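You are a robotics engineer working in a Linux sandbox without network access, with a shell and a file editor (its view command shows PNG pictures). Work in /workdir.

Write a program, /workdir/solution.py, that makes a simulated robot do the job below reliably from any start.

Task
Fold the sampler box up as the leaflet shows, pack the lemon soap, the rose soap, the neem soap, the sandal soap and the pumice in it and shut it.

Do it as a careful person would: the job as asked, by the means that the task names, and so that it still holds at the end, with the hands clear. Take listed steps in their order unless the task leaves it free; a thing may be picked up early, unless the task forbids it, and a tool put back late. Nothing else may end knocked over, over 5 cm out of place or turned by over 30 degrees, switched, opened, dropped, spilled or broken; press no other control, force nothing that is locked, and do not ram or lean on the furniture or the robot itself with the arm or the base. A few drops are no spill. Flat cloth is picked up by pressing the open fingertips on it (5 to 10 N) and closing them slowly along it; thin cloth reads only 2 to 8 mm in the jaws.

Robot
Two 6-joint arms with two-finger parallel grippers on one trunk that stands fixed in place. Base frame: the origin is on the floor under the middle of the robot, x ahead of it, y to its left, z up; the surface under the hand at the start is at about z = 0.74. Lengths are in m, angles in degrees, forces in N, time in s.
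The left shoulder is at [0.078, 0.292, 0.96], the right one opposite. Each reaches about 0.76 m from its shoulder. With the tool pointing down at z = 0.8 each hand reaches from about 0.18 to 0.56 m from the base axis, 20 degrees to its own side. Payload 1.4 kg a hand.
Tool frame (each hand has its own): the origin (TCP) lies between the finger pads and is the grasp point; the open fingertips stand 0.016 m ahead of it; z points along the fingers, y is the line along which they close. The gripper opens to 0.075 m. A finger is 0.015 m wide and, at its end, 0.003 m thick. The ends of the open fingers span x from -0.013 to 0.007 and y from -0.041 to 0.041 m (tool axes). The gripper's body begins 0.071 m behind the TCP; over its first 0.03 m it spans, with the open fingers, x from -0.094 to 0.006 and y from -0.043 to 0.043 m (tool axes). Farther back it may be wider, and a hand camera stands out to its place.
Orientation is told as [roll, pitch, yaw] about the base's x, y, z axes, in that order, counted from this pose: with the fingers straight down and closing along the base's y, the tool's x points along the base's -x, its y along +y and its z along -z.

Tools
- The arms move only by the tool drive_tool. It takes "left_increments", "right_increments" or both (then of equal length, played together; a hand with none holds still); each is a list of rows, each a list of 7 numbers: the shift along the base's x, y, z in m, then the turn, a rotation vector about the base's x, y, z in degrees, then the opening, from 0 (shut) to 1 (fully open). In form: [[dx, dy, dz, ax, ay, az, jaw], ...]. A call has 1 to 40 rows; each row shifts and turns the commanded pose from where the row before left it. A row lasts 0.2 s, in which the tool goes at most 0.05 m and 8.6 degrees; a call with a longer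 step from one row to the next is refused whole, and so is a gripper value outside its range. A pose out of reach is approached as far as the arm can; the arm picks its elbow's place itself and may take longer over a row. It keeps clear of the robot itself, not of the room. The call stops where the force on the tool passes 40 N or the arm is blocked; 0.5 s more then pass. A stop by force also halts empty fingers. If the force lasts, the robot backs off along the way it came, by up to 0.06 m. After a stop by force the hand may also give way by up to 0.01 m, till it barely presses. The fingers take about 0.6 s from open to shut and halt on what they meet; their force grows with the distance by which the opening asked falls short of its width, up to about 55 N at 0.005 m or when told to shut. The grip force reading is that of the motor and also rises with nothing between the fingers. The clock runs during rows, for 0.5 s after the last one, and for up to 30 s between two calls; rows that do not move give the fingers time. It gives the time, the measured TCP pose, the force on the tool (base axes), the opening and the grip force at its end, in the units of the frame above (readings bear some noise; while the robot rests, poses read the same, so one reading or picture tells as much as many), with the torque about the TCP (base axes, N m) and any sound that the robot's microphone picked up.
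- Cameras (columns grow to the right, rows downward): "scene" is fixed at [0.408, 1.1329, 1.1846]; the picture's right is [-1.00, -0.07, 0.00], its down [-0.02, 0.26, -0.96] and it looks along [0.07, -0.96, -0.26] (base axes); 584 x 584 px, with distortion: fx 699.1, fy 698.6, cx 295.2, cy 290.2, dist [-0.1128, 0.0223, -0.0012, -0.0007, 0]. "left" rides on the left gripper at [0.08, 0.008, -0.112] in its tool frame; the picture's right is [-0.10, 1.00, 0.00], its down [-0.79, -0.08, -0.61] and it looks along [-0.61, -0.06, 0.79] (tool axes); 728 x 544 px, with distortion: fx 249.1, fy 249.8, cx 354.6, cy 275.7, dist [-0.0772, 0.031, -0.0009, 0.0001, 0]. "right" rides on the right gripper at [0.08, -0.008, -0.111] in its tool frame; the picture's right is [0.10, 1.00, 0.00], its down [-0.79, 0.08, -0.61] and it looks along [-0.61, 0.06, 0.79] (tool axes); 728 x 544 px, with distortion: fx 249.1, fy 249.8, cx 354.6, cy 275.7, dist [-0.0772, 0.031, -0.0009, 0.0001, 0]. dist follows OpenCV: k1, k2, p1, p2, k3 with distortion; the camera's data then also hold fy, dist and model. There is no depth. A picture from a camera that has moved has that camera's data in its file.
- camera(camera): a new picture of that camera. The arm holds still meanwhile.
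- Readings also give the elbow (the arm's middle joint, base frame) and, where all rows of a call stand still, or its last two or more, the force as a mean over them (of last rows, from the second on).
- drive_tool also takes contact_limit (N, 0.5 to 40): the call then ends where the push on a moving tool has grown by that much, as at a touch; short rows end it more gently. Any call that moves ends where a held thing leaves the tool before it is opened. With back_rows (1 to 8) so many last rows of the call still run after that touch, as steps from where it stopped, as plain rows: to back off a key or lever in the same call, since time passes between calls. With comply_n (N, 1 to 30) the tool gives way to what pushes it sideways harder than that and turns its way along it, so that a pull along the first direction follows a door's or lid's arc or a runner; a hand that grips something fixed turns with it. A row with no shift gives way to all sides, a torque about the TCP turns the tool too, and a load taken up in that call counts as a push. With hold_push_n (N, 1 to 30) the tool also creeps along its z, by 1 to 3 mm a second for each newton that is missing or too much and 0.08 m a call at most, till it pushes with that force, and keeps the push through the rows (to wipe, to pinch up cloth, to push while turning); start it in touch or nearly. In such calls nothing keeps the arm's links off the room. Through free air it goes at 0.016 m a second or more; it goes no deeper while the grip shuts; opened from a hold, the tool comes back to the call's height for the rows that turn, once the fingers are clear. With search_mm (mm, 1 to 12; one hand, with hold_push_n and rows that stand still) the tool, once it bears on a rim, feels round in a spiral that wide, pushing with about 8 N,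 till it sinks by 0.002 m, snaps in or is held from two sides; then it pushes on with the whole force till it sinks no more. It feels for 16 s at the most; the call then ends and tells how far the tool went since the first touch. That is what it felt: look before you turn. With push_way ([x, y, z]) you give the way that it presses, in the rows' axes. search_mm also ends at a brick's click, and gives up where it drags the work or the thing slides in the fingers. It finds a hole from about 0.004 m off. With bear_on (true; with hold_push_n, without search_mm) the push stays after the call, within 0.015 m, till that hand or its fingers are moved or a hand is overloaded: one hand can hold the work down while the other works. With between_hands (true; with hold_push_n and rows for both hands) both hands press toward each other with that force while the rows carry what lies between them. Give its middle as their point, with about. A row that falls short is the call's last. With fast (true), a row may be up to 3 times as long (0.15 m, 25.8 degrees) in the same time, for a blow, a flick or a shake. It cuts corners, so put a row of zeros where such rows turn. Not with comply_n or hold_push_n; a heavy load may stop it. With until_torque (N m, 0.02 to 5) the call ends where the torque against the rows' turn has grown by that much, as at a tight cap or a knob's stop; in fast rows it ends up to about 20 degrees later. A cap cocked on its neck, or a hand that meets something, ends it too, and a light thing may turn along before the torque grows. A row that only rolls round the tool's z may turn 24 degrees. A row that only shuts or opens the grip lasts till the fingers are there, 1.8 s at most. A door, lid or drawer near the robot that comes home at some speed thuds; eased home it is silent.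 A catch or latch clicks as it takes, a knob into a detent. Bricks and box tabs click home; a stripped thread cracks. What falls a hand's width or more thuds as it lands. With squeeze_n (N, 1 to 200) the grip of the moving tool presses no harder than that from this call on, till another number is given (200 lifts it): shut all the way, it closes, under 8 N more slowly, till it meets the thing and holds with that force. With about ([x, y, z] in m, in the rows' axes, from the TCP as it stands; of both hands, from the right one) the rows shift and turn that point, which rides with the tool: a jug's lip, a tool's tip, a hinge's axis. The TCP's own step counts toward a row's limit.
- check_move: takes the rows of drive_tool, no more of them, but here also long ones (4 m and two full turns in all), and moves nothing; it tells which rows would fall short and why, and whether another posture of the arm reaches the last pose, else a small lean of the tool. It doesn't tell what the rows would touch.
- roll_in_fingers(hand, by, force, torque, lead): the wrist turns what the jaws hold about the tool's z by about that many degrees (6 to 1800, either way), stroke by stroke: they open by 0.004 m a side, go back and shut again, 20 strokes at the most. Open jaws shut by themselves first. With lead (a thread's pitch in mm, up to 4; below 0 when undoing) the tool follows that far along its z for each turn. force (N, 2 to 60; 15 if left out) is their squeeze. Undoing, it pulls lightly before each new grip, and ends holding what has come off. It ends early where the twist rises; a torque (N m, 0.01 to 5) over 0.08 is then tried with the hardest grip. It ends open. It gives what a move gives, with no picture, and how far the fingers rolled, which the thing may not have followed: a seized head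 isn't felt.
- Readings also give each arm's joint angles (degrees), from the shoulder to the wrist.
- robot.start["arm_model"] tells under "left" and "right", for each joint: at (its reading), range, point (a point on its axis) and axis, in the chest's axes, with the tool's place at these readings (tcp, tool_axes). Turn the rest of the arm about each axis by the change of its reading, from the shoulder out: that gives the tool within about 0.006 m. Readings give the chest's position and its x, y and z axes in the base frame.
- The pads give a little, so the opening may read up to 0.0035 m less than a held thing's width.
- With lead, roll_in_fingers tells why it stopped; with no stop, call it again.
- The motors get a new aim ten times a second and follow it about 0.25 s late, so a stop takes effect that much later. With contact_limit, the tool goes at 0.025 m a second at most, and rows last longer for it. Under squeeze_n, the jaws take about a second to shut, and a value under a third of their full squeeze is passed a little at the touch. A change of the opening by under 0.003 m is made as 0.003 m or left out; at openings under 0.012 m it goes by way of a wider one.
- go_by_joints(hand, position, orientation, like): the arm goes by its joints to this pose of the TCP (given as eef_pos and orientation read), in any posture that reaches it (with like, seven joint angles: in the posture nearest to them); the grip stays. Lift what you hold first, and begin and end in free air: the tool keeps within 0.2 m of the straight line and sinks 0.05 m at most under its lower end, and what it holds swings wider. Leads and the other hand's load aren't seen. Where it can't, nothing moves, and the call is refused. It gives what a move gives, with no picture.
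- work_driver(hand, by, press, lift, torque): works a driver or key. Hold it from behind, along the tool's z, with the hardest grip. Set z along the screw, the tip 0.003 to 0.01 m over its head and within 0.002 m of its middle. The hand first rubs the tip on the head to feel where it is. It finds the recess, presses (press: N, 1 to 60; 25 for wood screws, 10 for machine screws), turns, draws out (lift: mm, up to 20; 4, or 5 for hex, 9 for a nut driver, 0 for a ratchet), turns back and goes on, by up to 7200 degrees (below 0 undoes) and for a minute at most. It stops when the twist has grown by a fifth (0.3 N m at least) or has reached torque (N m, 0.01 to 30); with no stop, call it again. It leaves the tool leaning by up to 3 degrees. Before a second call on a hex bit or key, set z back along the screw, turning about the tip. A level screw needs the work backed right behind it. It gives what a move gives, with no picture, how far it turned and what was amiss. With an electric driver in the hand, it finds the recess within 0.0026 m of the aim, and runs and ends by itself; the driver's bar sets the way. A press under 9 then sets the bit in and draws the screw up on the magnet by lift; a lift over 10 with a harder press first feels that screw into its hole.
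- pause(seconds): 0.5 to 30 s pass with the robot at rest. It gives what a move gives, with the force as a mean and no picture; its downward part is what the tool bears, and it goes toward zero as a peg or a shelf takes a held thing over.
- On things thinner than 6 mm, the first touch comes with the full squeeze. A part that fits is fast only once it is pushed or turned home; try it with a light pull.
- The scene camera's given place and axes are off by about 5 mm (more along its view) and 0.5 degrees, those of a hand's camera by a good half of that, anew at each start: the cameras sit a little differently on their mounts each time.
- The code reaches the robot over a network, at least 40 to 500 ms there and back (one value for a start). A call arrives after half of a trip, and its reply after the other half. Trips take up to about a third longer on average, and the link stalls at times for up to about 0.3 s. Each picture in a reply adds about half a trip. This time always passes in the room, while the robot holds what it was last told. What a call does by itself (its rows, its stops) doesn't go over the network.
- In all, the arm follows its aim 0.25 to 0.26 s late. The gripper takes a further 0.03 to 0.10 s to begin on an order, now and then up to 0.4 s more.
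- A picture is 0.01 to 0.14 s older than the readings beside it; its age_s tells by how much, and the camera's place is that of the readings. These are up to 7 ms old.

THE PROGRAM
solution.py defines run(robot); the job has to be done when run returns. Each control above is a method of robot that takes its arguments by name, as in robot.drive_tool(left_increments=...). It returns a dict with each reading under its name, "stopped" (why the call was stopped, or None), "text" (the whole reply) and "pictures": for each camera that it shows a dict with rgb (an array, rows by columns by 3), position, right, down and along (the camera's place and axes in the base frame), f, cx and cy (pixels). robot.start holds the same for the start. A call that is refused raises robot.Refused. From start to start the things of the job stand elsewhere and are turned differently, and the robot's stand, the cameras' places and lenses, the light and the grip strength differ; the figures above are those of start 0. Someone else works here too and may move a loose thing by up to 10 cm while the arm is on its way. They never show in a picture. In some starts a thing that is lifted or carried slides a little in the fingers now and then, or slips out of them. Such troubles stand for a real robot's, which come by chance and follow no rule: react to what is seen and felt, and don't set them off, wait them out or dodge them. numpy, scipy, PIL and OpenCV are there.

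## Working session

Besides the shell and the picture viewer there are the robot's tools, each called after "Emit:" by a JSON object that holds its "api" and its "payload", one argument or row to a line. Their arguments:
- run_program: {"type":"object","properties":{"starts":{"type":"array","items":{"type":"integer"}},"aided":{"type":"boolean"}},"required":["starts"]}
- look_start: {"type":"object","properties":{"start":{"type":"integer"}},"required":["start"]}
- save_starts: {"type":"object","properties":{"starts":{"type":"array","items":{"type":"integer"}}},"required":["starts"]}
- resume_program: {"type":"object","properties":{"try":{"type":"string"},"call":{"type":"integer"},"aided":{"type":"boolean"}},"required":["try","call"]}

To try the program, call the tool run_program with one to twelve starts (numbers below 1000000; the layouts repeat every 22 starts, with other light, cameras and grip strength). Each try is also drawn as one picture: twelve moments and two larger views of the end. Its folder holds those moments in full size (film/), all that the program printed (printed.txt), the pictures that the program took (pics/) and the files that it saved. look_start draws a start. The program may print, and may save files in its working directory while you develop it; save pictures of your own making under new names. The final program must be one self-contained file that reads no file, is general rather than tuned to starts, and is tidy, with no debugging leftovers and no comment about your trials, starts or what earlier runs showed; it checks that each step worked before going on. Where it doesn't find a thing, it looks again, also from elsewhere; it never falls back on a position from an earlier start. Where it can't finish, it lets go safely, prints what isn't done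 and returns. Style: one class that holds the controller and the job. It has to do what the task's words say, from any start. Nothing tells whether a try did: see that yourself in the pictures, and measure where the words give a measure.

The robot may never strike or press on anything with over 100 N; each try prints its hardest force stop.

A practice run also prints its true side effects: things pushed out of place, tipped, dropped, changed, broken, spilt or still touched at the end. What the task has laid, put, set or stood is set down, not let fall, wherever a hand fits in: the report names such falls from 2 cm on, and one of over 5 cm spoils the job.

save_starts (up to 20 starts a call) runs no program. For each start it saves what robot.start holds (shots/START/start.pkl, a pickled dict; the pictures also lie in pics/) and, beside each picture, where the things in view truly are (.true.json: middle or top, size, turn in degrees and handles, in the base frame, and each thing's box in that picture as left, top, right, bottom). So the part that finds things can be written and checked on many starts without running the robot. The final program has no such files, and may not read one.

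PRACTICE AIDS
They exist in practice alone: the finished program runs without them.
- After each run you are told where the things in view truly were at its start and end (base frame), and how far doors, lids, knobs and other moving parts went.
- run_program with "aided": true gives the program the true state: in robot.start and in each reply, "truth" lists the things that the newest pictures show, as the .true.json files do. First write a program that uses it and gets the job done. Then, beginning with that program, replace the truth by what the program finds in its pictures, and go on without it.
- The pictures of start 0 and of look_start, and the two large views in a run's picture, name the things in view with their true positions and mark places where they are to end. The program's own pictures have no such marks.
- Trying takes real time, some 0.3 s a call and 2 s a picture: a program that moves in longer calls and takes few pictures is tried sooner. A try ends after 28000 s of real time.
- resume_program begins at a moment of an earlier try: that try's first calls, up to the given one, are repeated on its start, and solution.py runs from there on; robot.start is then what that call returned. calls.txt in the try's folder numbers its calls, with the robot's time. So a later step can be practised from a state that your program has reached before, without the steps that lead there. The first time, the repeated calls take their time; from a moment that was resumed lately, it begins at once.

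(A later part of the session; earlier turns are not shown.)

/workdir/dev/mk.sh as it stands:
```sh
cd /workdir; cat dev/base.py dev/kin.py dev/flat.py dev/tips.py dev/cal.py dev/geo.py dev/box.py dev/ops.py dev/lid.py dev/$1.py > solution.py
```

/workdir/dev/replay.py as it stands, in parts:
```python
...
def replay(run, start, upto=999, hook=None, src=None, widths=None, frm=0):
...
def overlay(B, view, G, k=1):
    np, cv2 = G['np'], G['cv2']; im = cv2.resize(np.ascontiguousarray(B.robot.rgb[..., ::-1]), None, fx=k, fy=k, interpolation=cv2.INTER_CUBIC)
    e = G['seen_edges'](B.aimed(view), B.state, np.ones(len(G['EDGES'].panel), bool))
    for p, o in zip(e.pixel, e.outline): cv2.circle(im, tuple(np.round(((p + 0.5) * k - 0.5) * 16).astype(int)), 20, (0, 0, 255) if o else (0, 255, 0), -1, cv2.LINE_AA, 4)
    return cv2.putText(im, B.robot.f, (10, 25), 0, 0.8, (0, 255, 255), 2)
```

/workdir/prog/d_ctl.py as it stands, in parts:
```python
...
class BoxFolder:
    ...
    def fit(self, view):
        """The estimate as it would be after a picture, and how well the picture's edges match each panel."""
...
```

```bash
cd /workdir && cat prog/a_geo.py; cat mk.sh; ls dev; cat dev/harness.py 2>/dev/null | head -150
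```

```text
"""Folds the sampler box as the leaflet shows, packs the four soaps and the pumice in it and shuts it.

Lengths are in mm, angles in degrees, forces in N; z counts from the table. A side s is +1 (left) or -1 (right),
for the hands as for the box. The box's axes start in the middle of its base: u toward the lid, v to the left.
"""
import math
import re
from collections import Counter, namedtuple
from contextlib import suppress
from itertools import product
from types import SimpleNamespace

import cv2
import numpy as np
from scipy.linalg import block_diag
from scipy.optimize import minimize, nnls
from scipy.spatial.transform import Rotation

TABLE = np.array([0, 0, 740.0])
SIDES = (1, -1)
HAND = {1: 'left', -1: 'right'}
EX, EY, EZ = np.eye(3)
DOWN = np.diag([-1.0, 1.0, -1.0])


# ---------------------------------------------------------------- turns and solids

def cs(a):
    return math.cos(math.radians(a)), math.sin(math.radians(a))


def Rx(a):
    c, s = cs(a)
    return np.array([[1, 0, 0], [0, c, -s], [0, s, c]])


def Ry(a):
    c, s = cs(a)
    return np.array([[c, 0, s], [0, 1, 0], [-s, 0, c]])


def Rz(a):
    c, s = cs(a)
    return np.array([[c, -s, 0], [s, c, 0], [0, 0, 1]])


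def turn(vector):
    return cv2.Rodrigues(np.radians(np.asarray(vector, float)))[0]


def turn_of(R):
    return Rotation.from_matrix(R).as_rotvec(degrees=True)


def wrap(a, period=360):
    return (a + period / 2) % period - period / 2


def unit(v):
    return v / (np.linalg.norm(v, axis=-1, keepdims=True) + 1e-12)


def vec(*a):
    return np.array(a, float)


def cuboid(xs, ys, zs):
    return np.array([[x, y, z] for x in xs for y in ys for z in zs], float)


def rod(a, b, radius):
    u = unit(np.cross(np.subtract(b, a), [0.3, 0.5, 0.81]))
    v = unit(np.cross(np.subtract(b, a), u))
    return np.array([end + radius * (cs(t)[0] * u + cs(t)[1] * v) for end in (a, b) for t in range(0, 360, 45)])


def gap(A, B):
    """Distance between the convex hulls of two sets of points."""
    middle = A.mean(0)
    M = np.zeros((5, len(A) + len(B)))
    M[:3] = np.vstack([A - middle, middle - B]).T
    M[3, :len(A)] = M[4, len(A):] = 1e5
    return np.linalg.norm(M[:3] @ nnls(M, vec(0, 0, 0, 1e5, 1e5), maxiter=2000)[0])


def clearance(solids, others, enough):
    """Least distance between two lists of convex solids, or 'enough' where it is more."""
    if not solids or not others:
        return enough
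    (lo, hi), (lo2, hi2) = [[np.array([f(p, 0) for p in ps]) for f in (np.min, np.max)] for ps in (solids, others)]
    apart = np.linalg.norm(np.maximum(0, np.maximum(lo[:, None] - hi2, lo2 - hi[:, None])), axis=2)
    for k in np.argsort(apart, axis=None):
        i, j = divmod(k, len(others))
        if apart[i, j] >= enough or enough < 0.5:
            break
        enough = min(enough, gap(solids[i], others[j]))
    return enough


# ---------------------------------------------------------------- the arms

JOINT_LOW, JOINT_HIGH = vec(-148, -88, 2, -88, 2, -118), vec(173, 118, 175, 88, 178, 118)
JOINT_STIFFNESS = vec(320, 380, 300, 20, 15, 10) * 1000
FLANGE_TO_TCP = vec(44, 0, 166.3)
TIP = vec(0, 0, 16)
PAD = vec(-2, 0, 16)
FINGER = [(16, -8, 4, 2.5), (-8, -28, 5, 6.5), (-28, -46, 6, 15), (-40, -58, 6, 20), (-56, -94, 6, 24)]
GRIPPER = [cuboid((-96, 8), (-43, 43), (-62, -92)), rod((-44, 0, -92), (-44, 0, -195), 31),
           cuboid((-15, 75), (-10, 10), (-112, -124)), cuboid((72, 102), (-18, 18), (-103, -133))]
WRIST_MOTOR = rod((-100, 0, 0), (30, 0, 0), 32)
WRIST_LINK = cuboid((-35, 35), (-35, 35), (-30, 60))
FOREARM = cuboid((-88, -32), (-30, 30), (30, 245))
BEAM = cuboid((-200, 155), (-500, 500), (32, 113))
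BEAM_FRONT = [cuboid((100, 150), (y, y + 50), (32, 110)) for y in range(-500, 500, 50)]


def chain(s, q):
    """The place and the axes of each of an arm's six joints."""
    base, R1 = vec(60, 300 * s, 220), Rz(-s * q[0])
    shoulder, R2 = base + 20 * R1[:, 0], R1 @ Ry(q[1])
    elbow, R3 = shoulder + 264 * R2[:, 2], R2 @ Ry(q[2])
    wrist, R4 = elbow + R3 @ vec(-60, 0, 245), R3 @ Ry(q[3])
    flange, R5 = wrist + 74 * R4[:, 2], R4 @ Rx(s * (90 - q[4]))
    return np.array([base, shoulder, elbow, wrist, flange, flange]), [R1, R2, R3, R4, R5, R5 @ Rz(-s * q[5])]


def forward(s, q):
    places, axes = chain(s, q)
    return places[5] + axes[5] @ FLANGE_TO_TCP, axes[5]


def inverse(s, p, R):
    """The joint angles for a pose, and how many degrees they keep from their limits (below 0: out of reach)."""
    w = p - R @ FLANGE_TO_TCP - vec(60, 300 * s, 220)
    heading = math.degrees(math.atan2(w[1], w[0]))
    M = Rz(-heading) @ R
    sway = -math.degrees(math.asin(max(-1, min(1, M[1, 2]))))
    pitch = math.degrees(math.atan2(M[0, 2], M[2, 2])) % 360
    N = (Ry(pitch) @ Rx(sway)).T @ M
    roll = math.degrees(math.atan2(N[1, 0], N[0, 0]))
    out, up = math.hypot(w[0], w[1]) - 20 - 74 * cs(pitch)[1], w[2] - 74 * cs(pitch)[0]
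    upper, lower = 264, math.hypot(60, 245)
    k = (out * out + up * up - upper * upper - lower * lower) / (2 * upper * lower)
    bend = math.acos(max(-1, min(1, k)))
    q2 = math.degrees(math.atan2(out, up) - math.atan2(lower * math.sin(bend), upper + lower * math.cos(bend)))
    q3 = math.degrees(bend + math.atan2(60, 245))
    q = vec(-s * heading, q2, q3, pitch - q2 - q3, 90 - s * sway, -s * roll)
    stretch = math.degrees(bend) - 15 if k < 1 else -15 - 300 * (k - 1)
    return q, min((q - JOINT_LOW).min(), (JOINT_HIGH - q).min(), stretch)


def jacobian(s, q, point):
    """The shift of a point of the tool, per radian of each joint, and each joint's axis."""
    places, (R1, _, _, R4, _, R6) = chain(s, q)
    axes = np.array([-s * EZ, R1[:, 1], R1[:, 1], R1[:, 1], -s * R4[:, 0], -s * R6[:, 2]])
    return np.cross(axes, places[5] + R6 @ (FLANGE_TO_TCP + point) - places), axes


def error_modes(s, q):
    """How the tool's true pose may differ from its reading: joint offsets, the arm's and the tool's mounting."""
    p, R = forward(s, q)
    shifts, axes = jacobian(s, q, np.zeros(3))
    joints = np.c_[np.radians(shifts), axes] * vec(1.5, 1.5, 1.5, 4, 4, 4)[:, None]
    lean = np.c_[np.radians(np.cross([EX, EY], p - vec(60, 300 * s, 180))), [EX, EY]] * 0.7
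    return np.vstack([joints, lean, 8 * np.eye(3, 6), block_diag(R.T, 0.4 * R.T)]).T


def finger_solids(jaw):
    solids = []
    for s in SIDES:
        for pair in zip(FINGER, FINGER[1:]):
            solids.append(np.array([[x, s * (jaw / 2 + y), z] for z, a, b, t in pair for x in (a, b) for y in (0, t)]))
        solids.append(cuboid((-94, 6), (s * jaw / 2, s * (jaw / 2 + 24)), (-56, -72)))
    return solids


def finger_points(jaw, sides=SIDES, length=72):
    """Points along the edges of the fingers, from their tips."""
    zs = np.arange(16, 16 - length - 1, -2.0)
    table = np.array(FINGER[::-1])
    a, b, t = [np.interp(zs, table[:, 0], column) for column in table.T[1:]]
    return np.vstack([np.c_[x, s * (jaw / 2 + y), zs - 16] for s in sides for x in (a, b) for y in (0 * t, t)])


def foremost(points, direction):
    """The point that leads in a direction, evened out where several do."""
    along = points @ direction
    weight = np.exp((along - along.max()) / 0.8)
    return weight @ points / weight.sum()


def lowest_tip(R):
    """The point of the shut fingertips that meets a level top first."""
    return TIP + foremost(finger_points(0, length=0), -R[2])


def arm_solids(s, q, p, R, jaw):
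    """The gripper at pose p, R and the links of its arm."""
    places, axes = chain(s, q)
    links = [places[4] + WRIST_MOTOR @ axes[3].T, places[3] + WRIST_LINK @ axes[3].T, places[2] + FOREARM @ axes[2].T]
    return [p + part @ R.T for part in finger_solids(jaw) + GRIPPER] + links


def upright(lean=0, pitch=0, yaw=0):
    """Fingers down, closing along v; the hand leans to the left by lean and toward the lid by pitch."""
    return Ry(pitch) @ Rx(-lean) @ Rz(yaw) @ DOWN


def sideways(s, lean, pitch=0):
    """Fingers down, closing along u, camera outward; the hand leans out to its own side."""
    return upright(s * lean, pitch, -90 * s)


# ---------------------------------------------------------------- the box

def mirrored(half):
    return half + [(u, -v) for u, v in half[::-1]]


def cut_blank():
    """Each panel: its parent, a point of its crease, the way from there into the panel, its flat outline."""
    panels = {
        'base': (None, (0, 0), (0, 0), mirrored([(-64.5, 81.5), (64.5, 81.5)])),
        'front': ('base', (-64.5, 0), (-1, 0), mirrored([(-113.6, 83), (-64.5, 83)])),
        'top': ('front', (-113.6, 0), (-1, 0), mirrored([(-120.2, 79.3), (-113.6, 79.3)])),
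        'inner': ('top', (-120.2, 0), (-1, 0),
                  mirrored([(-166, 28), (-169, 29), (-169, 62), (-166, 63), (-166, 76.5), (-120.2, 79.3)])),
        'back': ('base', (64.5, 0), (1, 0), mirrored([(64.5, 82), (113.7, 82)])),
        'lid': ('back', (113.7, 0), (1, 0), mirrored([(113.7, 77), (232.9, 77)])),
        'flap': ('lid', (232.9, 0), (1, 0), mirrored([(232.9, 71.5), (273, 60)]))}
    side = [(-61, 81.5), (-61, 130.5), (61, 130.5), (61, 81.5)]
    ears = {-1: [(-119.5, 85.5), (-119.5, 119), (-100, 129), (-61, 129), (-61, 85.5)],
            1: [(61, 85.5), (61, 128), (97.5, 128), (117, 118), (117, 85.5)]}
    wing = [(119, 77), (122, 87), (129, 96), (139, 104), (151, 111), (164, 117.3), (210, 117.3), (225, 77)]
    for s in SIDES:
        panels['side', s] = ('base', (0, s * 81.5), (0, s), [(u, s * v) for u, v in side[::s]])
        for end, ear in ears.items():
            panels['ear', s, end] = (('side', s), (end * 61, 0), (end, 0), [(u, s * v) for u, v in ear[::s]])
        panels['wing', s] = ('lid', (0, s * 77), (0, s), [(u, s * v) for u, v in wing[::s]])
    keys = list(panels)
    return keys, [SimpleNamespace(parent=keys.index(parent or 'base'), crease=vec(*at, 1.5),
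                                  axis=vec(way[1], -way[0], 0), outline=np.array(outline, float))
                  for parent, at, way, outline in panels.values()]


def carried_by():
    """Tells for panel i and crease k whether folding k moves i."""
    moves = np.eye(len(PANELS), dtype=bool)
    for i, panel in enumerate(PANELS):
        moves[i] |= moves[panel.parent]
    return moves


def edge_samples():
    """Points along the panels' edges, halfway through the card; cut tells a cut edge from a crease."""
    rows = []
    for i, panel in enumerate(PANELS):
        creases = [p for k, p in enumerate(PANELS) if k and (k == i or p.parent == i)]
        for a, b in zip(panel.outline, np.roll(panel.outline, -1, 0)):
            length, along = np.linalg.norm(b - a), unit(b - a)
            cut = not any(abs(np.cross(p.axis, vec(*a, 1.5) - p.crease)[2]) + abs(np.cross(p.axis, vec(*along, 0))[2])
                          < 0.01 for p in creases)
            if length > 8:
                for d in np.linspace(2.5, length - 2.5, int(length / 5) + 1):
                    rows.append([i, cut, length, *(a + d * along), 1.5, *along, 0, -along[1], along[0], 0])
    rows = np.array(rows)
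    return SimpleNamespace(panel=rows[:, 0].astype(int), cut=rows[:, 1] > 0, length=rows[:, 2],
                           point=rows[:, 3:6], along=rows[:, 6:9], out=rows[:, 9:12])


def bounding_planes():
    """Each panel as twelve planes: a point p lies inside where normal . p <= offset for all of them."""
    planes = []
    for panel in PANELS:
        hull = cv2.convexHull(panel.outline.astype(np.float32))[:, 0].astype(float)
        along = unit(np.roll(hull, -1, 0) - hull)
        rows = [[t[1], -t[0], 0, t[1] * p[0] - t[0] * p[1]] for p, t in zip(hull, along)] + [[0, 0, 1, 3]]
        planes.append(rows + [[0, 0, -1, 0]] * (12 - len(rows)))
    planes = np.array(planes)
    return planes[..., :3], planes[..., 3]


FOLDS, PANELS = cut_blank()
CARRIED = carried_by()
EDGES = edge_samples()
NORMALS, OFFSETS = bounding_planes()
SLABS = [np.array([[u, v, z] for u, v in panel.outline for z in (0, 3)]) for panel in PANELS]


def panel_frames(state):
    """Axes and origins that take each flat panel to its place. state: x, y, z, roll, pitch, heading, the folds."""
    axes, origins = [Rz(state[5]) @ Ry(state[4]) @ Rx(state[3])], [state[:3]]
    for panel, angle in zip(PANELS[1:], state[6:]):
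        R = axes[panel.parent] @ turn(panel.axis * angle)
        origins.append(origins[panel.parent] + (axes[panel.parent] - R) @ panel.crease)
        axes.append(R)
    return np.array(axes), np.array(origins)


def box_solids(state):
    return [origin + slab @ R.T for slab, R, origin in zip(SLABS, *panel_frames(state))]


def first_hit(frames, eye, points):
    """How far toward each point (1: at the point) a ray from the eye first meets the card; inf where it doesn't."""
    axes, origins = frames
    normals = NORMALS @ axes.transpose(0, 2, 1)
    room = (OFFSETS - (normals @ (eye - origins)[:, :, None])[..., 0]).astype(np.float32)
    rate = normals.astype(np.float32) @ (points - eye).T.astype(np.float32) + np.float32(1e-9)
    t = room[:, :, None] / rate
    enter, leave = np.where(rate < 0, t, 0).max(1), np.where(rate > 0, t, np.inf).min(1)
    return np.where(enter < leave, enter, np.inf).min(0)


def lid_frame(back, lid, tipped=0):
    """The lid's crease and axes in the box's axes, with the tray tipped over its front edge."""
    edge = vec(-66, 0, 1.5)
    crease = vec(64.5, 0, 1.5) + 49.2 * Ry(-back)[:, 0]
    return edge + Ry(-tipped) @ (crease - edge), Ry(-tipped - back - lid)


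#!/bin/sh
# mk.sh            -> final solution.py
# mk.sh FILE [run call] -> development build with dev/FILE.py as the experiment
cd /workdir; cat prog/[a-y]_*.py > solution.py
if [ -n "$1" ]; then cat dev/harness.py dev/$1.py >> solution.py
  if [ -n "$2" ]; then echo "RESUME = ('$2', $3)" >> solution.py; else echo "RESUME = None" >> solution.py; fi
fi
python3 -m py_compile solution.py
base.py
box.py
cal.py
calfit.py
calmodel.py
dry.py
e1.py
e10.py
e11.py
e12.py
e13.py
e14.py
e15.py
e16.py
e17.py
e18.py
e19.py
e2.py
e20.py
e21.py
e22.py
e23.py
e24.py
e25.py
e26.py
e27.py
e28.py
e29.py
e3.py
e30.py
e31.py
e32.py
e33.py
e34.py
e35.py
e4.py
e5.py
e6.py
e7.py
e8.py
e9.py
ends.py
env.py
final_v1.py
final_v2.py
final_v3.py
final_v4.py
final_v5.py
final_v6.py
flat.py
gaps.py
geo.py
harness.py
inbox.py
kin.py
l.sh
layouts.pkl
lid.py
mc.py
mc2.py
mk.sh
off.py
ops.py
plan.py
replay.py
s.sh
sheet.py
smoke.py
stiff.py
sub.py
sum.sh
tips.py
x1.py
x10.py
x11.py
x12.py
x13.py
x14.py
x2.py
x3.py
x4.py
x5.py
x6.py
x7.py
x8.py
x9.py


# ================================================================ development harness
import pickle, time, sys, glob, traceback, os
AB = ['', 'F', 'T', 'I', 'B', 'L', 'P', 'sl', 'fl', 'bl', 'wl', 'sr', 'fr', 'br', 'wr']
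TN = {'front wall': 'front', 'wall top': 'top', 'inner wall': 'inner', 'back wall': 'back', 'lid': 'lid', 'lid flap': 'flap'}
for _s in SIDES: TN.update({f'{HAND[_s]} side': ('side', _s), f'{HAND[_s]} front ear': ('ear', _s, -1), f'{HAND[_s]} back ear': ('ear', _s, 1), f'{HAND[_s]} lid wing': ('wing', _s)})
class Stop(BaseException): pass
import types; sys.modules['sol'] = types.ModuleType('sol'); sys.modules['sol'].Goal = Goal; sys.modules['sol'].Way = Way; Goal.__module__ = Way.__module__ = 'sol'
class Dev(BoxFolder):
    def __init__(self, robot):
        super().__init__(robot); self.n = 0; self.T = {}; self.tb = None; self.ts = {}; self.np = 0; self.fresh = set(); self.note(robot.start)
        if RESUME and robot.start.get("clock", 0) > 5:
            self.__dict__.update(pickle.load(open(glob.glob(f'/workdir/runs/{RESUME[0]}*')[0] + f'/ck/{RESUME[1]}.pkl', 'rb'))); self.np = self.j = 0
        self.out = open('log.txt', 'w', buffering=1); os.makedirs('ck', exist_ok=True); os.makedirs('lk', exist_ok=True)
    def say(self, *a): print(f"#{self.n} t{self.reading.get('clock', 0):.0f}", *a, file=self.out)
    def note(self, r):
        self.fresh = set()
        for t in r.get('truth') or []:
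            n = t['name'].replace('sampler box ', '')
            if n in TN: self.T[AB[FOLDS.index(TN[n])]] = t['now']; self.fresh.add(AB[FOLDS.index(TN[n])])
            elif n == 'sampler box': self.tb = t
            elif n in SOAPS: self.ts[n] = t
    def truth(self, est=False):
        s = ''
        if self.tb:
            c = np.array(self.tb['centre'][:2]) * 1000; h = wrap(self.tb['yaw'] + 90)
            s = f"[{c[0]:.0f},{c[1]:.0f},{h:.0f}" + (f" t{self.tb['tilt']}" if self.tb.get('tilt') else '') + (f" e{self.state[0] - c[0]:+.0f},{self.state[1] - c[1]:+.0f},{wrap(self.state[5] - h):+.1f}" if est else '') + ']'
        for k, a in enumerate(AB):
            if not a: continue
            t, e, sg = self.T.get(a, 0), self.state[5 + k], math.sqrt(self.spread[5 + k, 5 + k])
            if getattr(self, 'locked', 0) and a not in 'B L P wl wr'.split(): continue
            if est and (abs(t) > 1.5 or abs(e) > 1.5): s += f" {a}{t:.0f}{'' if a in self.fresh else '~'}" + (f"({e:.0f}{'?' * (sg > 4.01)})" if abs(e - t) > 3 or sg > 4.01 else '')
            elif abs(t) > 1.5 and a in self.fresh: s += f" {a}{t:.0f}"
        return s
    def where(self):
        f = sys._getframe(2); w = []
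        while f:
            if f.f_code.co_name not in ('call', 'move', 'run', 'achieve', 'logged', 'placed', 'experiment', 'travel', 'rise', 'work', '<lambda>', '<listcomp>', '<module>', 'look', 'picture', 'pause') and f.f_code.co_filename == run.__code__.co_filename: w.append(f'{f.f_code.co_name}:{f.f_lineno - f.f_code.co_firstlineno}')
            f = f.f_back
        return '<'.join(w[:2])
    def call(self, tool, **a):
        r = super().call(tool, **a); self.n += 1; self.note(r)
        extra = ' | '.join(l for l in r['text'].split('\n') if l and not l.startswith(('left_', 'right_', 'chest', 'clock', 'left joints', 'right joints', 'truth')))
        if tool == 'camera': self.np += 1; self.pic = r['pictures'][a['camera']]
        else:
            hs = [s for s in SIDES if HAND[s] + '_increments' in a]; F = lambda v: ','.join('%.0f' % x for x in v)
            self.say(self.where(), *[f"{HAND[s][0]}@{F(self.tip(s))} w{self.width(s):.1f}{(' g%.0f' % r[HAND[s] + '_grip_force']) * (r[HAND[s] + '_grip_force'] > 4)} F{F(self.axes.T @ r[HAND[s] + '_wrist_force'])}" for s in hs], self.truth(), '!' + extra[:260] if extra or r['stopped'] else '')
        return r
    def picture(self, s):
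        snap = pickle.dumps({k: v for k, v in self.__dict__.items() if k in ('state', 'spread', 'visited', 'mounts', 'origin', 'axes', 'soaps', 'held', 'T', 'tb', 'ts', 'goal')})
        v = super().picture(s); self.lastview = v
        pickle.dump(dict(s=s, snap=snap, read={k: x for k, x in self.reading.items() if k not in ('pictures', 'truth')}, pic={k: x for k, x in self.pic.items() if k != 'rgb'}, T=self.T, tb=self.tb, ts=self.ts, where=self.where(), png=cv2.imencode('.png', np.asarray(self.pic['rgb'])[..., ::-1])[1]), open(f'lk/{self.n:04d}.pkl', 'wb'))
        return v
    def look(self, s):
        t0 = time.process_time(); v = super().look(s); w = self.lastview.fit
        self.say(self.where(), 'LOOK', HAND.get(s, 'scene'), 'ok' if v else 'LOST', f'{w.hits.sum():.0f}/{w.shown.sum():.0f} s{w.surprise:.0f} {time.process_time() - t0:.1f}s', self.truth(True)); return v
    def achieve(self, what, done, act, tries=4):
        self.k = getattr(self, 'k', 0); self.j = getattr(self, 'j', 0) + 1
        if self.j <= self.k: return True
        if what.startswith(getattr(experiment, 'stop', '@')): raise Stop
        def logged():
            self.check(); self.say('=====', what, self.truth(True))
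            if hasattr(experiment, 'before'): experiment.before(self, what)
            try: act()
            except Exception as e: self.say('TROUBLE', repr(e), '' if isinstance(e, RuntimeError) else traceback.format_exc()); self.troubles = getattr(self, 'troubles', 0) + 1; raise
        ok = super().achieve(what, done, logged, min(tries, getattr(experiment, 'tries', 99)) if tries == 4 else tries); self.k = self.j if ok else self.k; return ok
    def spot(self, s, name, *others):
        o = super().spot(s, name, *others); t = self.ts.get(name); w = self.lastview.fit
        self.say(self.where(), 'SPOT', name, f'box {w.hits.sum():.0f}/{w.shown.sum():.0f}', o and f'm{o.match:.2f} {o.place[:2].round()} {o.yaw:.0f} h{o.size[2]:.0f}', t and f"true {np.round(np.array(t['centre']) * 1000 - TABLE)} {wrap(t['yaw'], 180):.0f}", self.packed.get(name, ''), self.truth(True)); return o
    def plan(self, s, goal):
        qs = super().plan(s, goal); jaw = max(goal.jaw, self.width(s)); ob = SimpleNamespace(box=self.things(), arm=[], robot=[])
        c = [self.room(s, q, jaw, ob)[0] for q in [inverse(s, self.goal[s].p, self.goal[s].R)[0]] + qs]
        if min(c) < 8: self.say(self.where(), 'TIGHT', ' '.join('%.0f' % x for x in c))
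        return qs
    def map_table(self, views):
        super().map_table(views); self.say('MAP', f'near {self.near_edge:.0f} left {self.left_edge:.0f} y {self.work_y}', [self.stage_x(k, self.work_y) for k in ('walls', 'front', 'lid')], self.in_the_way(self.work_y), len(self.soaps))
    def check(self):
        pickle.dump({k: ({a: b for a, b in v.items() if a != 'pictures'} if k == 'reading' else v) for k, v in self.__dict__.items() if k not in ('robot', 'mishaps', 'out', 'pic', 'lastview', 'j', 'recent') and not callable(v)}, open(f'ck/{self.n}.pkl', 'wb'))
def run(robot):
    D = Dev(robot)
    try: experiment(D)
    except Stop: pass
    except Exception: D.say('EXC', traceback.format_exc()); print(traceback.format_exc()[-300:])
    D.check(); D.say('END', D.truth(True))
```

```bash
cd /workdir; ls runs/131_start195/pics/*.png | sed 's/.*\///;s/.png//' | tr '\n' ' '; echo; timeout 550 python3 dev/replay.py 131 195 100 260 2>&1 | cut -c1-190
```

```text
000_left 000_right 000_scene 001_scene 002_left 003_right 004_scene 008_right 010_right 013_right 015_right 018_right 022_left 024_left 027_left 029_left 032_left 033_scene 037_left 041_right 047_left 052_right 057_left 080_left 084_left 090_left 094_left 097_left 101_left 104_left 107_left 111_left 114_left 119_right 140_right 144_right 150_left 166_left 169_left 175_right 189_right 192_right 198_left 212_left 215_left 220_right 234_right 238_left 250_right 254_left 262_right 278_left 289_right 293_left 304_right 308_left 315_right 327_left 336_left 344_left 347_left 352_right 361_right 370_right 380_right 383_left 386_left 392_left 397_left 400_right 406_right 412_right 414_right 420_right 425_right 428_left 435_left 440_left 442_left 448_left 453_left 458_right 463_left 471_right 489_right 
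Trouble while trying to fold the right side up: the box is not to be seen
101_left hold_down LOST [359.5  32.7  -0.1  -0.    0.3  -0.3] sl90±0.2 fl-34±0.2 bl-32±0.2 None
Trouble while trying to fold the right side up: the box is not to be seen
104_left achieve 285/335 [359.7  32.7  -0.1   0.    0.3  -0.3] sl90±0.2 fl-34±0.2 bl-33±0.2 FTI [ 2.  0. 23.]/[ 2.  0. 37.]
107_left hold_down LOST [359.7  32.7  -0.1   0.    0.3  -0.3] sl90±0.2 fl-34±0.2 bl-33±0.2 None
Trouble while trying to fold the right side up: the box is not to be seen
111_left achieve 297/335 [359.1  32.1  -0.2   0.    0.3  -0.4] sl90±0.2 fl-34±0.2 bl-33±0.2 FTI [ 2.  0. 23.]/[ 2.  0. 37.]
114_left hold_down 192/271 [358.9  32.1  -0.1   0.1   0.2  -0.3] sl90±0.2 fl-34±0.2 bl-32±0.2 FTI [ 2.  0. 22.]/[ 2.  0. 34.]
119_right raise_side 119/124 [357.5  30.9  -0.1   0.1  -0.   -0.5] sl90±0.2 fl-34±0.2 bl-33±0.2 FTI [ 8.  0. 11.]/[10.  0. 12.]
140_right raise_side 308/323 [358.4  30.9  -0.   -0.   -0.1  -0.2] sl90±0.2 fl-34±0.2 bl-33±0.2 sr91±0.4 fr-34±0.4 br-31±0.3 FTI [ 2.  0. 28.]/[ 2.  0. 37.]
144_right hold_down 260/265 [357.4  30.9  -0.   -0.1  -0.1  -0.2] sl90±0.2 fl-34±0.2 bl-33±0.1 sr91±0.3 fr-34±0.3 br-31±0.3 FTI [ 8.  0. 36.]/[ 8.  0. 36.]
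150_left fold_ear 206/207 [357.8  28.8  -0.1  -0.2   0.   -0.4] sl90±0.2 fl-34±0.2 bl-33±0.1 sr91±0.3 fr-34±0.3 br-31±0.3 FTI [5. 0. 0.]/[5. 0. 0.]
166_left fold_ear 294/318 [358.6  29.9   0.2   0.1   0.2  -0.2] sl89±0.4 fl-34±0.1 bl93±0.6 sr91±0.3 fr-34±0.3 br-31±0.3 FTI [ 3.  0. 25.]/[ 3.  0. 37.]
169_left hold_down 265/269 [358.1  29.7   0.2   0.2   0.2  -0.2] sl88±0.3 fl-34±0.1 bl93±0.6 sr91±0.2 fr-35±0.3 br-31±0.2 FTI [ 8.  0. 35.]/[ 9.  0. 35.]
175_right fold_ear 200/206 [358.5  29.7  -0.1   0.3  -0.3  -0.4] sl89±0.3 fl-34±0.1 bl93±0.4 sr91±0.2 fr-35±0.3 br-31±0.2 FTI [4. 0. 0.]/[7. 0. 0.]
189_right fold_ear 302/319 [357.4  30.    0.2   0.1   0.1  -0.3] sl93±0.7 fl-34±2.8 bl93±0.7 sr90±0.4 fr-34±0.2 br90±0.6 FTI [ 2.  0. 28.]/[ 2.  0. 37.]
192_right hold_down 319/323 [357.6  30.    0.2   0.1   0.   -0.2] sl93±0.5 fl-35±0.5 bl92±0.5 sr90±0.4 fr-34±0.2 br90±0.6 FTI [11.  0. 22.]/[11.  0. 23.]
198_left fold_ear 163/183 [356.7  30.6  -0.    0.1   0.2  -0.3] sl92±0.4 fl-35±0.4 bl92±0.5 sr90±0.3 fr-34±0.2 br90±0.6 FTI [18.  0. 35.]/[19.  0. 35.]
212_left fold_ear 297/318 [358.7  29.5   0.    0.2   0.2   0.8] sl89±0.6 fl89±0.8 bl92±0.4 sr91±0.3 fr-34±0.2 br90±0.5 FTI [13.  0. 26.]/[13.  0. 37.]
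215_left hold_down 303/320 [358.8  29.2   0.1   0.2   0.2   0.6] sl89±0.5 fl89±0.8 bl92±0.4 sr91±0.3 fr-34±0.2 br90±0.4 FTI [17.  0. 22.]/[17.  0. 22.]
220_right fold_ear 184/197 [357.   28.4  -0.1  -0.1  -0.   -0.1] sl90±0.4 fl89±0.4 bl92±0.4 sr91±0.3 fr-34±0.2 br90±0.4 FTI [19.  0. 28.]/[20.  0. 35.]
234_right fold_ear 294/309 [356.7  29.7  -0.2   0.1   0.1  -1.3] sl90±0.4 fl89±0.4 bl92±0.3 sr89±0.5 fr90±0.8 br90±0.3 FTI [12.  0. 27.]/[12.  0. 37.]
238_left grip_side 246/265 [356.4  29.8  -0.2   0.2   0.2  -1.3] sl90±0.3 fl89±0.3 bl92±0.3 sr89±0.4 fr90±0.4 br90±0.3 FTI [20.  0. 20.]/[21.  0. 33.]
250_right crease_wall 288/308 [395.   33.7  -0.    0.1   0.   -0. ] F23±1.1 sl90±0.3 fl88±0.3 bl92±0.3 sr89±0.3 fr89±0.3 br90±0.3 FTI [10.  0. 22.]/[11.  0. 34.]
254_left grip_side 221/237 [394.9  33.8  -0.5   0.2   0.1  -0.1] F22±0.7 sl90±0.3 fl88±0.3 bl92±0.3 sr89±0.3 fr89±0.3 br90±0.3 FTI [20.  0. 10.]/[20.  0. 10.]
```

```bash
cd /workdir && cat dev/x12.py dev/x9.py dev/off.py dev/sub.py; cat dev/mc.py; grep -h SPOT runs/117_*/log.txt | grep -o ' m0\.[0-9]*' | sort | uniq -c | tr '\n' ' '
```

```text
def experiment(D):
    D.work()
experiment.stop = 'pack'
experiment.tries = 2
def shove(D, dx, dy, dh):
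    s = -D.far; way = side_grip(s, 0, -5)
    D.park(-s); D.approach(s, side_grip(s, 0, -5, 62)); D.move({s: [way]}); D.pinch(s, way)
    old = D.state[[0, 1, 5]].copy()
    D.state[[0, 1, 5]] += (dx, dy, dh); D.reframe(); D.move({s: [way._replace(jaw=0)]}, step=12, swing=4); D.unpinch(s); D.rise(s, 90); D.park(s)
    D.state[[0, 1, 5]] = old; D.reframe(); D.call('camera', camera='scene'); D.say('SHOVED', dx, dy, dh, D.truth(True))
def before(D, what):
    if D.work_y is None: return
    st = D.__dict__.setdefault('shoves', None)
    if st is None:
        if np.linalg.norm(D.origin[:2] - (430, 0)) < 12: st = {}
        else: st = {'fold the left front ear': (60, 40 * D.far, 20), 'crease': (-20, 70 * D.far, -20), 'fold the lid': (70, 20 * D.far, 22 * D.far), 'pack': (85, 30 * D.far, -20 * D.far), 'shut': (60, 70 * D.far, 25 * D.far)}
        D.shoves = st
    for key in list(st):
        if what.startswith(key) and (key != 'pack' or len(D.packed) == 2): shove(D, *st.pop(key))
def experiment(D):
    D.work()
experiment.before = before
"""offline helpers for the real program"""
import pickle, glob, json, time, os, sys, copy
exec(''.join(open(f).read() for f in sorted(glob.glob('/workdir/prog/[a-y]_*.py'))))
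np.set_printoptions(precision=1, suppress=True, linewidth=220)
TN = {'front wall': 'front', 'wall top': 'top', 'inner wall': 'inner', 'back wall': 'back', 'lid': 'lid', 'lid flap': 'flap'}
for _s in SIDES: TN.update({f'{HAND[_s]} side': ('side', _s), f'{HAND[_s]} front ear': ('ear', _s, -1), f'{HAND[_s]} back ear': ('ear', _s, 1), f'{HAND[_s]} lid wing': ('wing', _s)})
AB = ['', 'F', 'T', 'I', 'B', 'L', 'P', 'sl', 'fl', 'bl', 'wl', 'sr', 'fr', 'br', 'wr']
def rundir(n, start='*'): return sorted(glob.glob('/workdir/runs/*'))[-1] if n == 'last' else glob.glob(f'/workdir/runs/{int(n):03d}_start{start}')[0]
def png_for(d, meta):
    for f in glob.glob(d + '/pics/*.json'):
        j = json.load(open(f))
        if np.allclose(j.get('position', 9), meta['position'], atol=2e-4) and abs(j.get('age_s', 0) - meta.get('age_s', 0)) < 1e-6: return f[:-5] + '.png'
class Fake:
    class Refused(Exception): pass
    def __init__(s, read): s.start = read
    def camera(s, camera): return {'pictures': {camera: s.pic}, 'text': ''}
def overlay(B, view, rgb, k=2, state=None):
    a = B.aimed(view); im = cv2.resize(np.ascontiguousarray(rgb[..., ::-1]), None, fx=k, fy=k, interpolation=cv2.INTER_CUBIC)
    m = cv2.resize(np.isfinite(view.screen).astype(np.uint8), None, fx=k, fy=k); cv2.drawContours(im, cv2.findContours(m, cv2.RETR_LIST, 1)[0], -1, (120, 60, 0), 1)
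    e = seen_edges(a, B.state if state is None else state, np.ones(len(EDGES.panel), bool))
    for p, o in zip(e.pixel, e.outline): cv2.circle(im, tuple(np.round(((p + 0.5) * k - 0.5) * 16).astype(int)), 20, (0, 0, 255) if o else (0, 255, 0), -1, cv2.LINE_AA, 4)
    return im
def sheet(ims, c=2, f='/workdir/v/a.png'):
    h, w = max(i.shape[0] for i in ims), max(i.shape[1] for i in ims); ims = [np.pad(i, ((0, h - i.shape[0]), (0, w - i.shape[1]), (0, 0))) for i in ims]
    while len(ims) % c: ims.append(ims[0] * 0)
    cv2.imwrite(f, np.vstack([np.hstack(ims[i:i + c]) for i in range(0, len(ims), c)]))
import types; sys.modules['sol'] = types.ModuleType('sol'); sys.modules['sol'].Goal = Goal; sys.modules['sol'].Way = Way
def lk(run, start, n=None):
    fs = sorted(glob.glob(rundir(run, start) + '/lk/*.pkl')); return [int(os.path.basename(f)[:4]) for f in fs] if n is None else pickle.load(open(rundir(run, start) + f'/lk/{n:04d}.pkl', 'rb'))
def revive(d, final=None):
    """a BoxFolder as it was before a logged picture, the view and the rgb"""
    rgb = cv2.imdecode(d['png'], 1)[..., ::-1]; F = Fake({**d['read'], 'text': ''}); F.pic = {**d['pic'], 'rgb': rgb}; B = BoxFolder(F); B.__dict__.update(pickle.loads(d['snap']))
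    if final: B.__dict__.update({k: copy.deepcopy(final[k]) for k in ('state', 'spread', 'visited', 'mounts')})
    return B, B.picture(d['s']), rgb
def ck(run, start, n=None):
    fs = sorted(glob.glob(rundir(run, start) + '/ck/*.pkl'), key=lambda f: int(os.path.basename(f)[:-4])); return pickle.load(open(fs[-1] if n is None else rundir(run, start) + f'/ck/{n}.pkl', 'rb'))
def sub(f, a, b):
    f = {'a':'a_geo','b':'b_see','c':'c_find','d':'d_ctl','e':'e_table','f':'f_tray','g':'g_lid','h':'h_job'}.get(f, f); f = f if '.' in f else f'/workdir/prog/{f}.py'
    t = open(f).read(); assert t.count(a) == 1, (f, t.count(a), a); open(f, 'w').write(t.replace(a, b))
"""logic-only Monte Carlo of make room + packing"""
exec(open('/workdir/dev/off.py').read())
from multiprocessing import Pool
class Sim(BoxFolder):
    def park(s,*a): pass
    def jutting(s): return []
    def travel(s,*a): pass
    def move(s,*a,**k): pass
    def rise(s,*a): pass
    def spot(s,h,name,*o): return s.soaps[name]
    def look(s,h): return True
    def drag_soap(s,h,way,ahead,length,force): s.soaps[s.sl].place=s.soaps[s.sl].place+s.axes@ahead*(length-10)
    def slide_soap(s,name,area):
        s.log.append('slide '+name[:4]); s.sl=name; BoxFolder.slide_soap(s,name,area)
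    def pick(s,g): return True
    def put(s,g,way,in_box=False):
        soap=s.soaps[g.name]; p=s.origin+s.axes@way.place; R=s.axes@way.axes; yaw=math.degrees(math.atan2(R[1,1],R[0,1]))-90
        e=s.ease(g.s,way,s.things(but=g.name)); was=soap.place
        soap.place=vec(*(p[:2]+s.rng.normal(0,1.5,2)),9); soap.yaw=wrap(yaw+90*g.by_ends,180)
        if in_box:
            u,v,_=way.place; s.packed[g.name]=min(set(SLOTS)-set(s.packed.values()),key=lambda sl:math.dist(sl[:2],(u,v))); s.log.append(g.name[:4].upper())
        else: s.log.append(f'{g.name[:4]}:{HAND[g.s][0]}{was[0]:.0f},{was[1]:.0f}>{p[0]:.0f},{p[1]:.0f},{soap.yaw:.0f}'+(f'!e{e:.0f}' if e<0 else ''))
def sources():
    out={}
    for d in sorted(glob.glob('/workdir/runs/*_start*')):
        n=int(os.path.basename(d)[:3]); st=int(d.split('start')[1])
        if n<92: continue
        for f in sorted(glob.glob(d+'/ck/*.pkl'),key=lambda f:int(os.path.basename(f)[:-4]))[:3]:
            if int(os.path.basename(f)[:-4])>80: continue
            try: c=pickle.load(open(f,'rb'))
            except Exception: continue
            if c.get('work_y') is not None and len(c['soaps'])==5 and not c['laid_aside']: out[st%22]=f; break
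    return out
def trial(a):
    lay,f,seed=a; c=pickle.load(open(f,'rb')); B=Sim(Fake(c['reading']))
    B.__dict__.update({k:c[k] for k in ('state','spread','visited','soaps','clutter','near_edge','left_edge','origin','axes')}); B.rng=rng=np.random.default_rng(seed*100+lay); B.log=[]
    B.work_y=min(np.arange(-95,96,10.0),key=B.trouble_at) if seed==0 else c['work_y']; B.far=1 if B.work_y<0 else -1
    def nudge():
        names=[n for n in B.soaps if n not in B.packed]; n=names[rng.integers(len(names))]; others=distance_to(footprint(B.things(but=n)))
        for _ in range(50):
            p=B.soaps[n].place+Rz(rng.uniform(0,360))[:,0]*rng.uniform(40,100)
            if lookup(others,p)>38 and lookup(B.clutter,p)>34 and lookup(B.on_table(),p)>35:
                B.soaps[n].place=p; B.soaps[n].yaw=wrap(B.soaps[n].yaw+rng.uniform(-40,40),180); B.log.append(f'({n[:4]} to {p[0]:.0f},{p[1]:.0f})'); return
    try:
        if seed%3==1: nudge()
        for k in range(21):
            if not B.ill_placed(): break
            B.clear_way()
        else: return lay,seed,'ROOM',B.log
        B.log.append('|'); x=B.stage_x('lid',B.work_y)
        B.state[:20]=np.r_[x+rng.uniform(-25,15),B.work_y+rng.uniform(-15,15),0,0,0,rng.uniform(-6,6),90,81,99,rng.uniform(33,45),rng.uniform(12,32),58,90,90,90,100,90,90,90,100]; B.reframe(); B.locked=True
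        B.log.append(f'box {B.state[0]:.0f},{B.state[1]:.0f}')
        if seed%3==2: nudge()
        for k in range(14):
            if len(B.packed)==5: return lay,seed,k,B.log
            B.pack_next()
        return lay,seed,'PACK',B.log
    except RuntimeError as e: return lay,seed,repr(e),B.log
if __name__=='__main__':
    S=sources(); print(sorted(S)); a,b=map(int,sys.argv[1:3])
    with Pool(os.cpu_count()) as P: R=P.map(trial,[(l,f,s) for l,f in sorted(S.items()) for s in range(a,b)],1)
    print(Counter(r[2] for r in R), 'slides', sum(any('slide' in l for l in r[3]) for r in R))
    for r in R:
        if not isinstance(r[2],int) or r[2]>6 or any('!' in l for l in r[3]): print(*r[:3],' '.join(r[3][:22]))
      1  m0.73       2  m0.75       2  m0.76       3  m0.77       5  m0.79       1  m0.80       3  m0.81       2  m0.82       1  m0.83       3  m0.84       2  m0.85       2  m0.86       7  m0.87       7  m0.88       2  m0.90       8  m0.91       9  m0.92       9  m0.93       5  m0.94       1  m0.95 
```

```bash
cd /workdir && cat > /tmp/r.py <<'E'
import sys; sys.path.insert(0,'/workdir/dev')
from replay import *
ims=[]
def hook(B,v,G,before):
    if B.robot.f[:3] in ('111','114'):
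        ims.append(overlay(B,v,G,1)); print(v.fit.hits.round(), v.fit.shown.round())
        ims.append(G['cv2'].cvtColor((v.card*255).astype('uint8'),8))
B,G=replay('131','195',115,hook,frm=999)
np=G['np']; G['cv2'].imwrite('/workdir/v/a.png',np.vstack([np.hstack(ims[:2]),np.hstack(ims[2:])]))
E
python3 /tmp/r.py
```

```text
Trouble while trying to fold the right side up: the box is not to be seen
Trouble while trying to fold the right side up: the box is not to be seen
Trouble while trying to fold the right side up: the box is not to be seen
[18.  2.  0. 23.  1.  6. 43. 43. 31. 26. 26. 25. 10. 12. 31.] [26.  2.  0. 37.  2.  7. 43. 50. 31. 32. 27. 25. 10. 12. 31.]
[ 0.  2.  0. 22.  1.  5. 16. 25. 16.  8.  0. 26. 21. 24. 28.] [26.  2.  0. 34.  1.  5. 16. 50. 29. 11.  0. 26. 21. 24. 28.]
```

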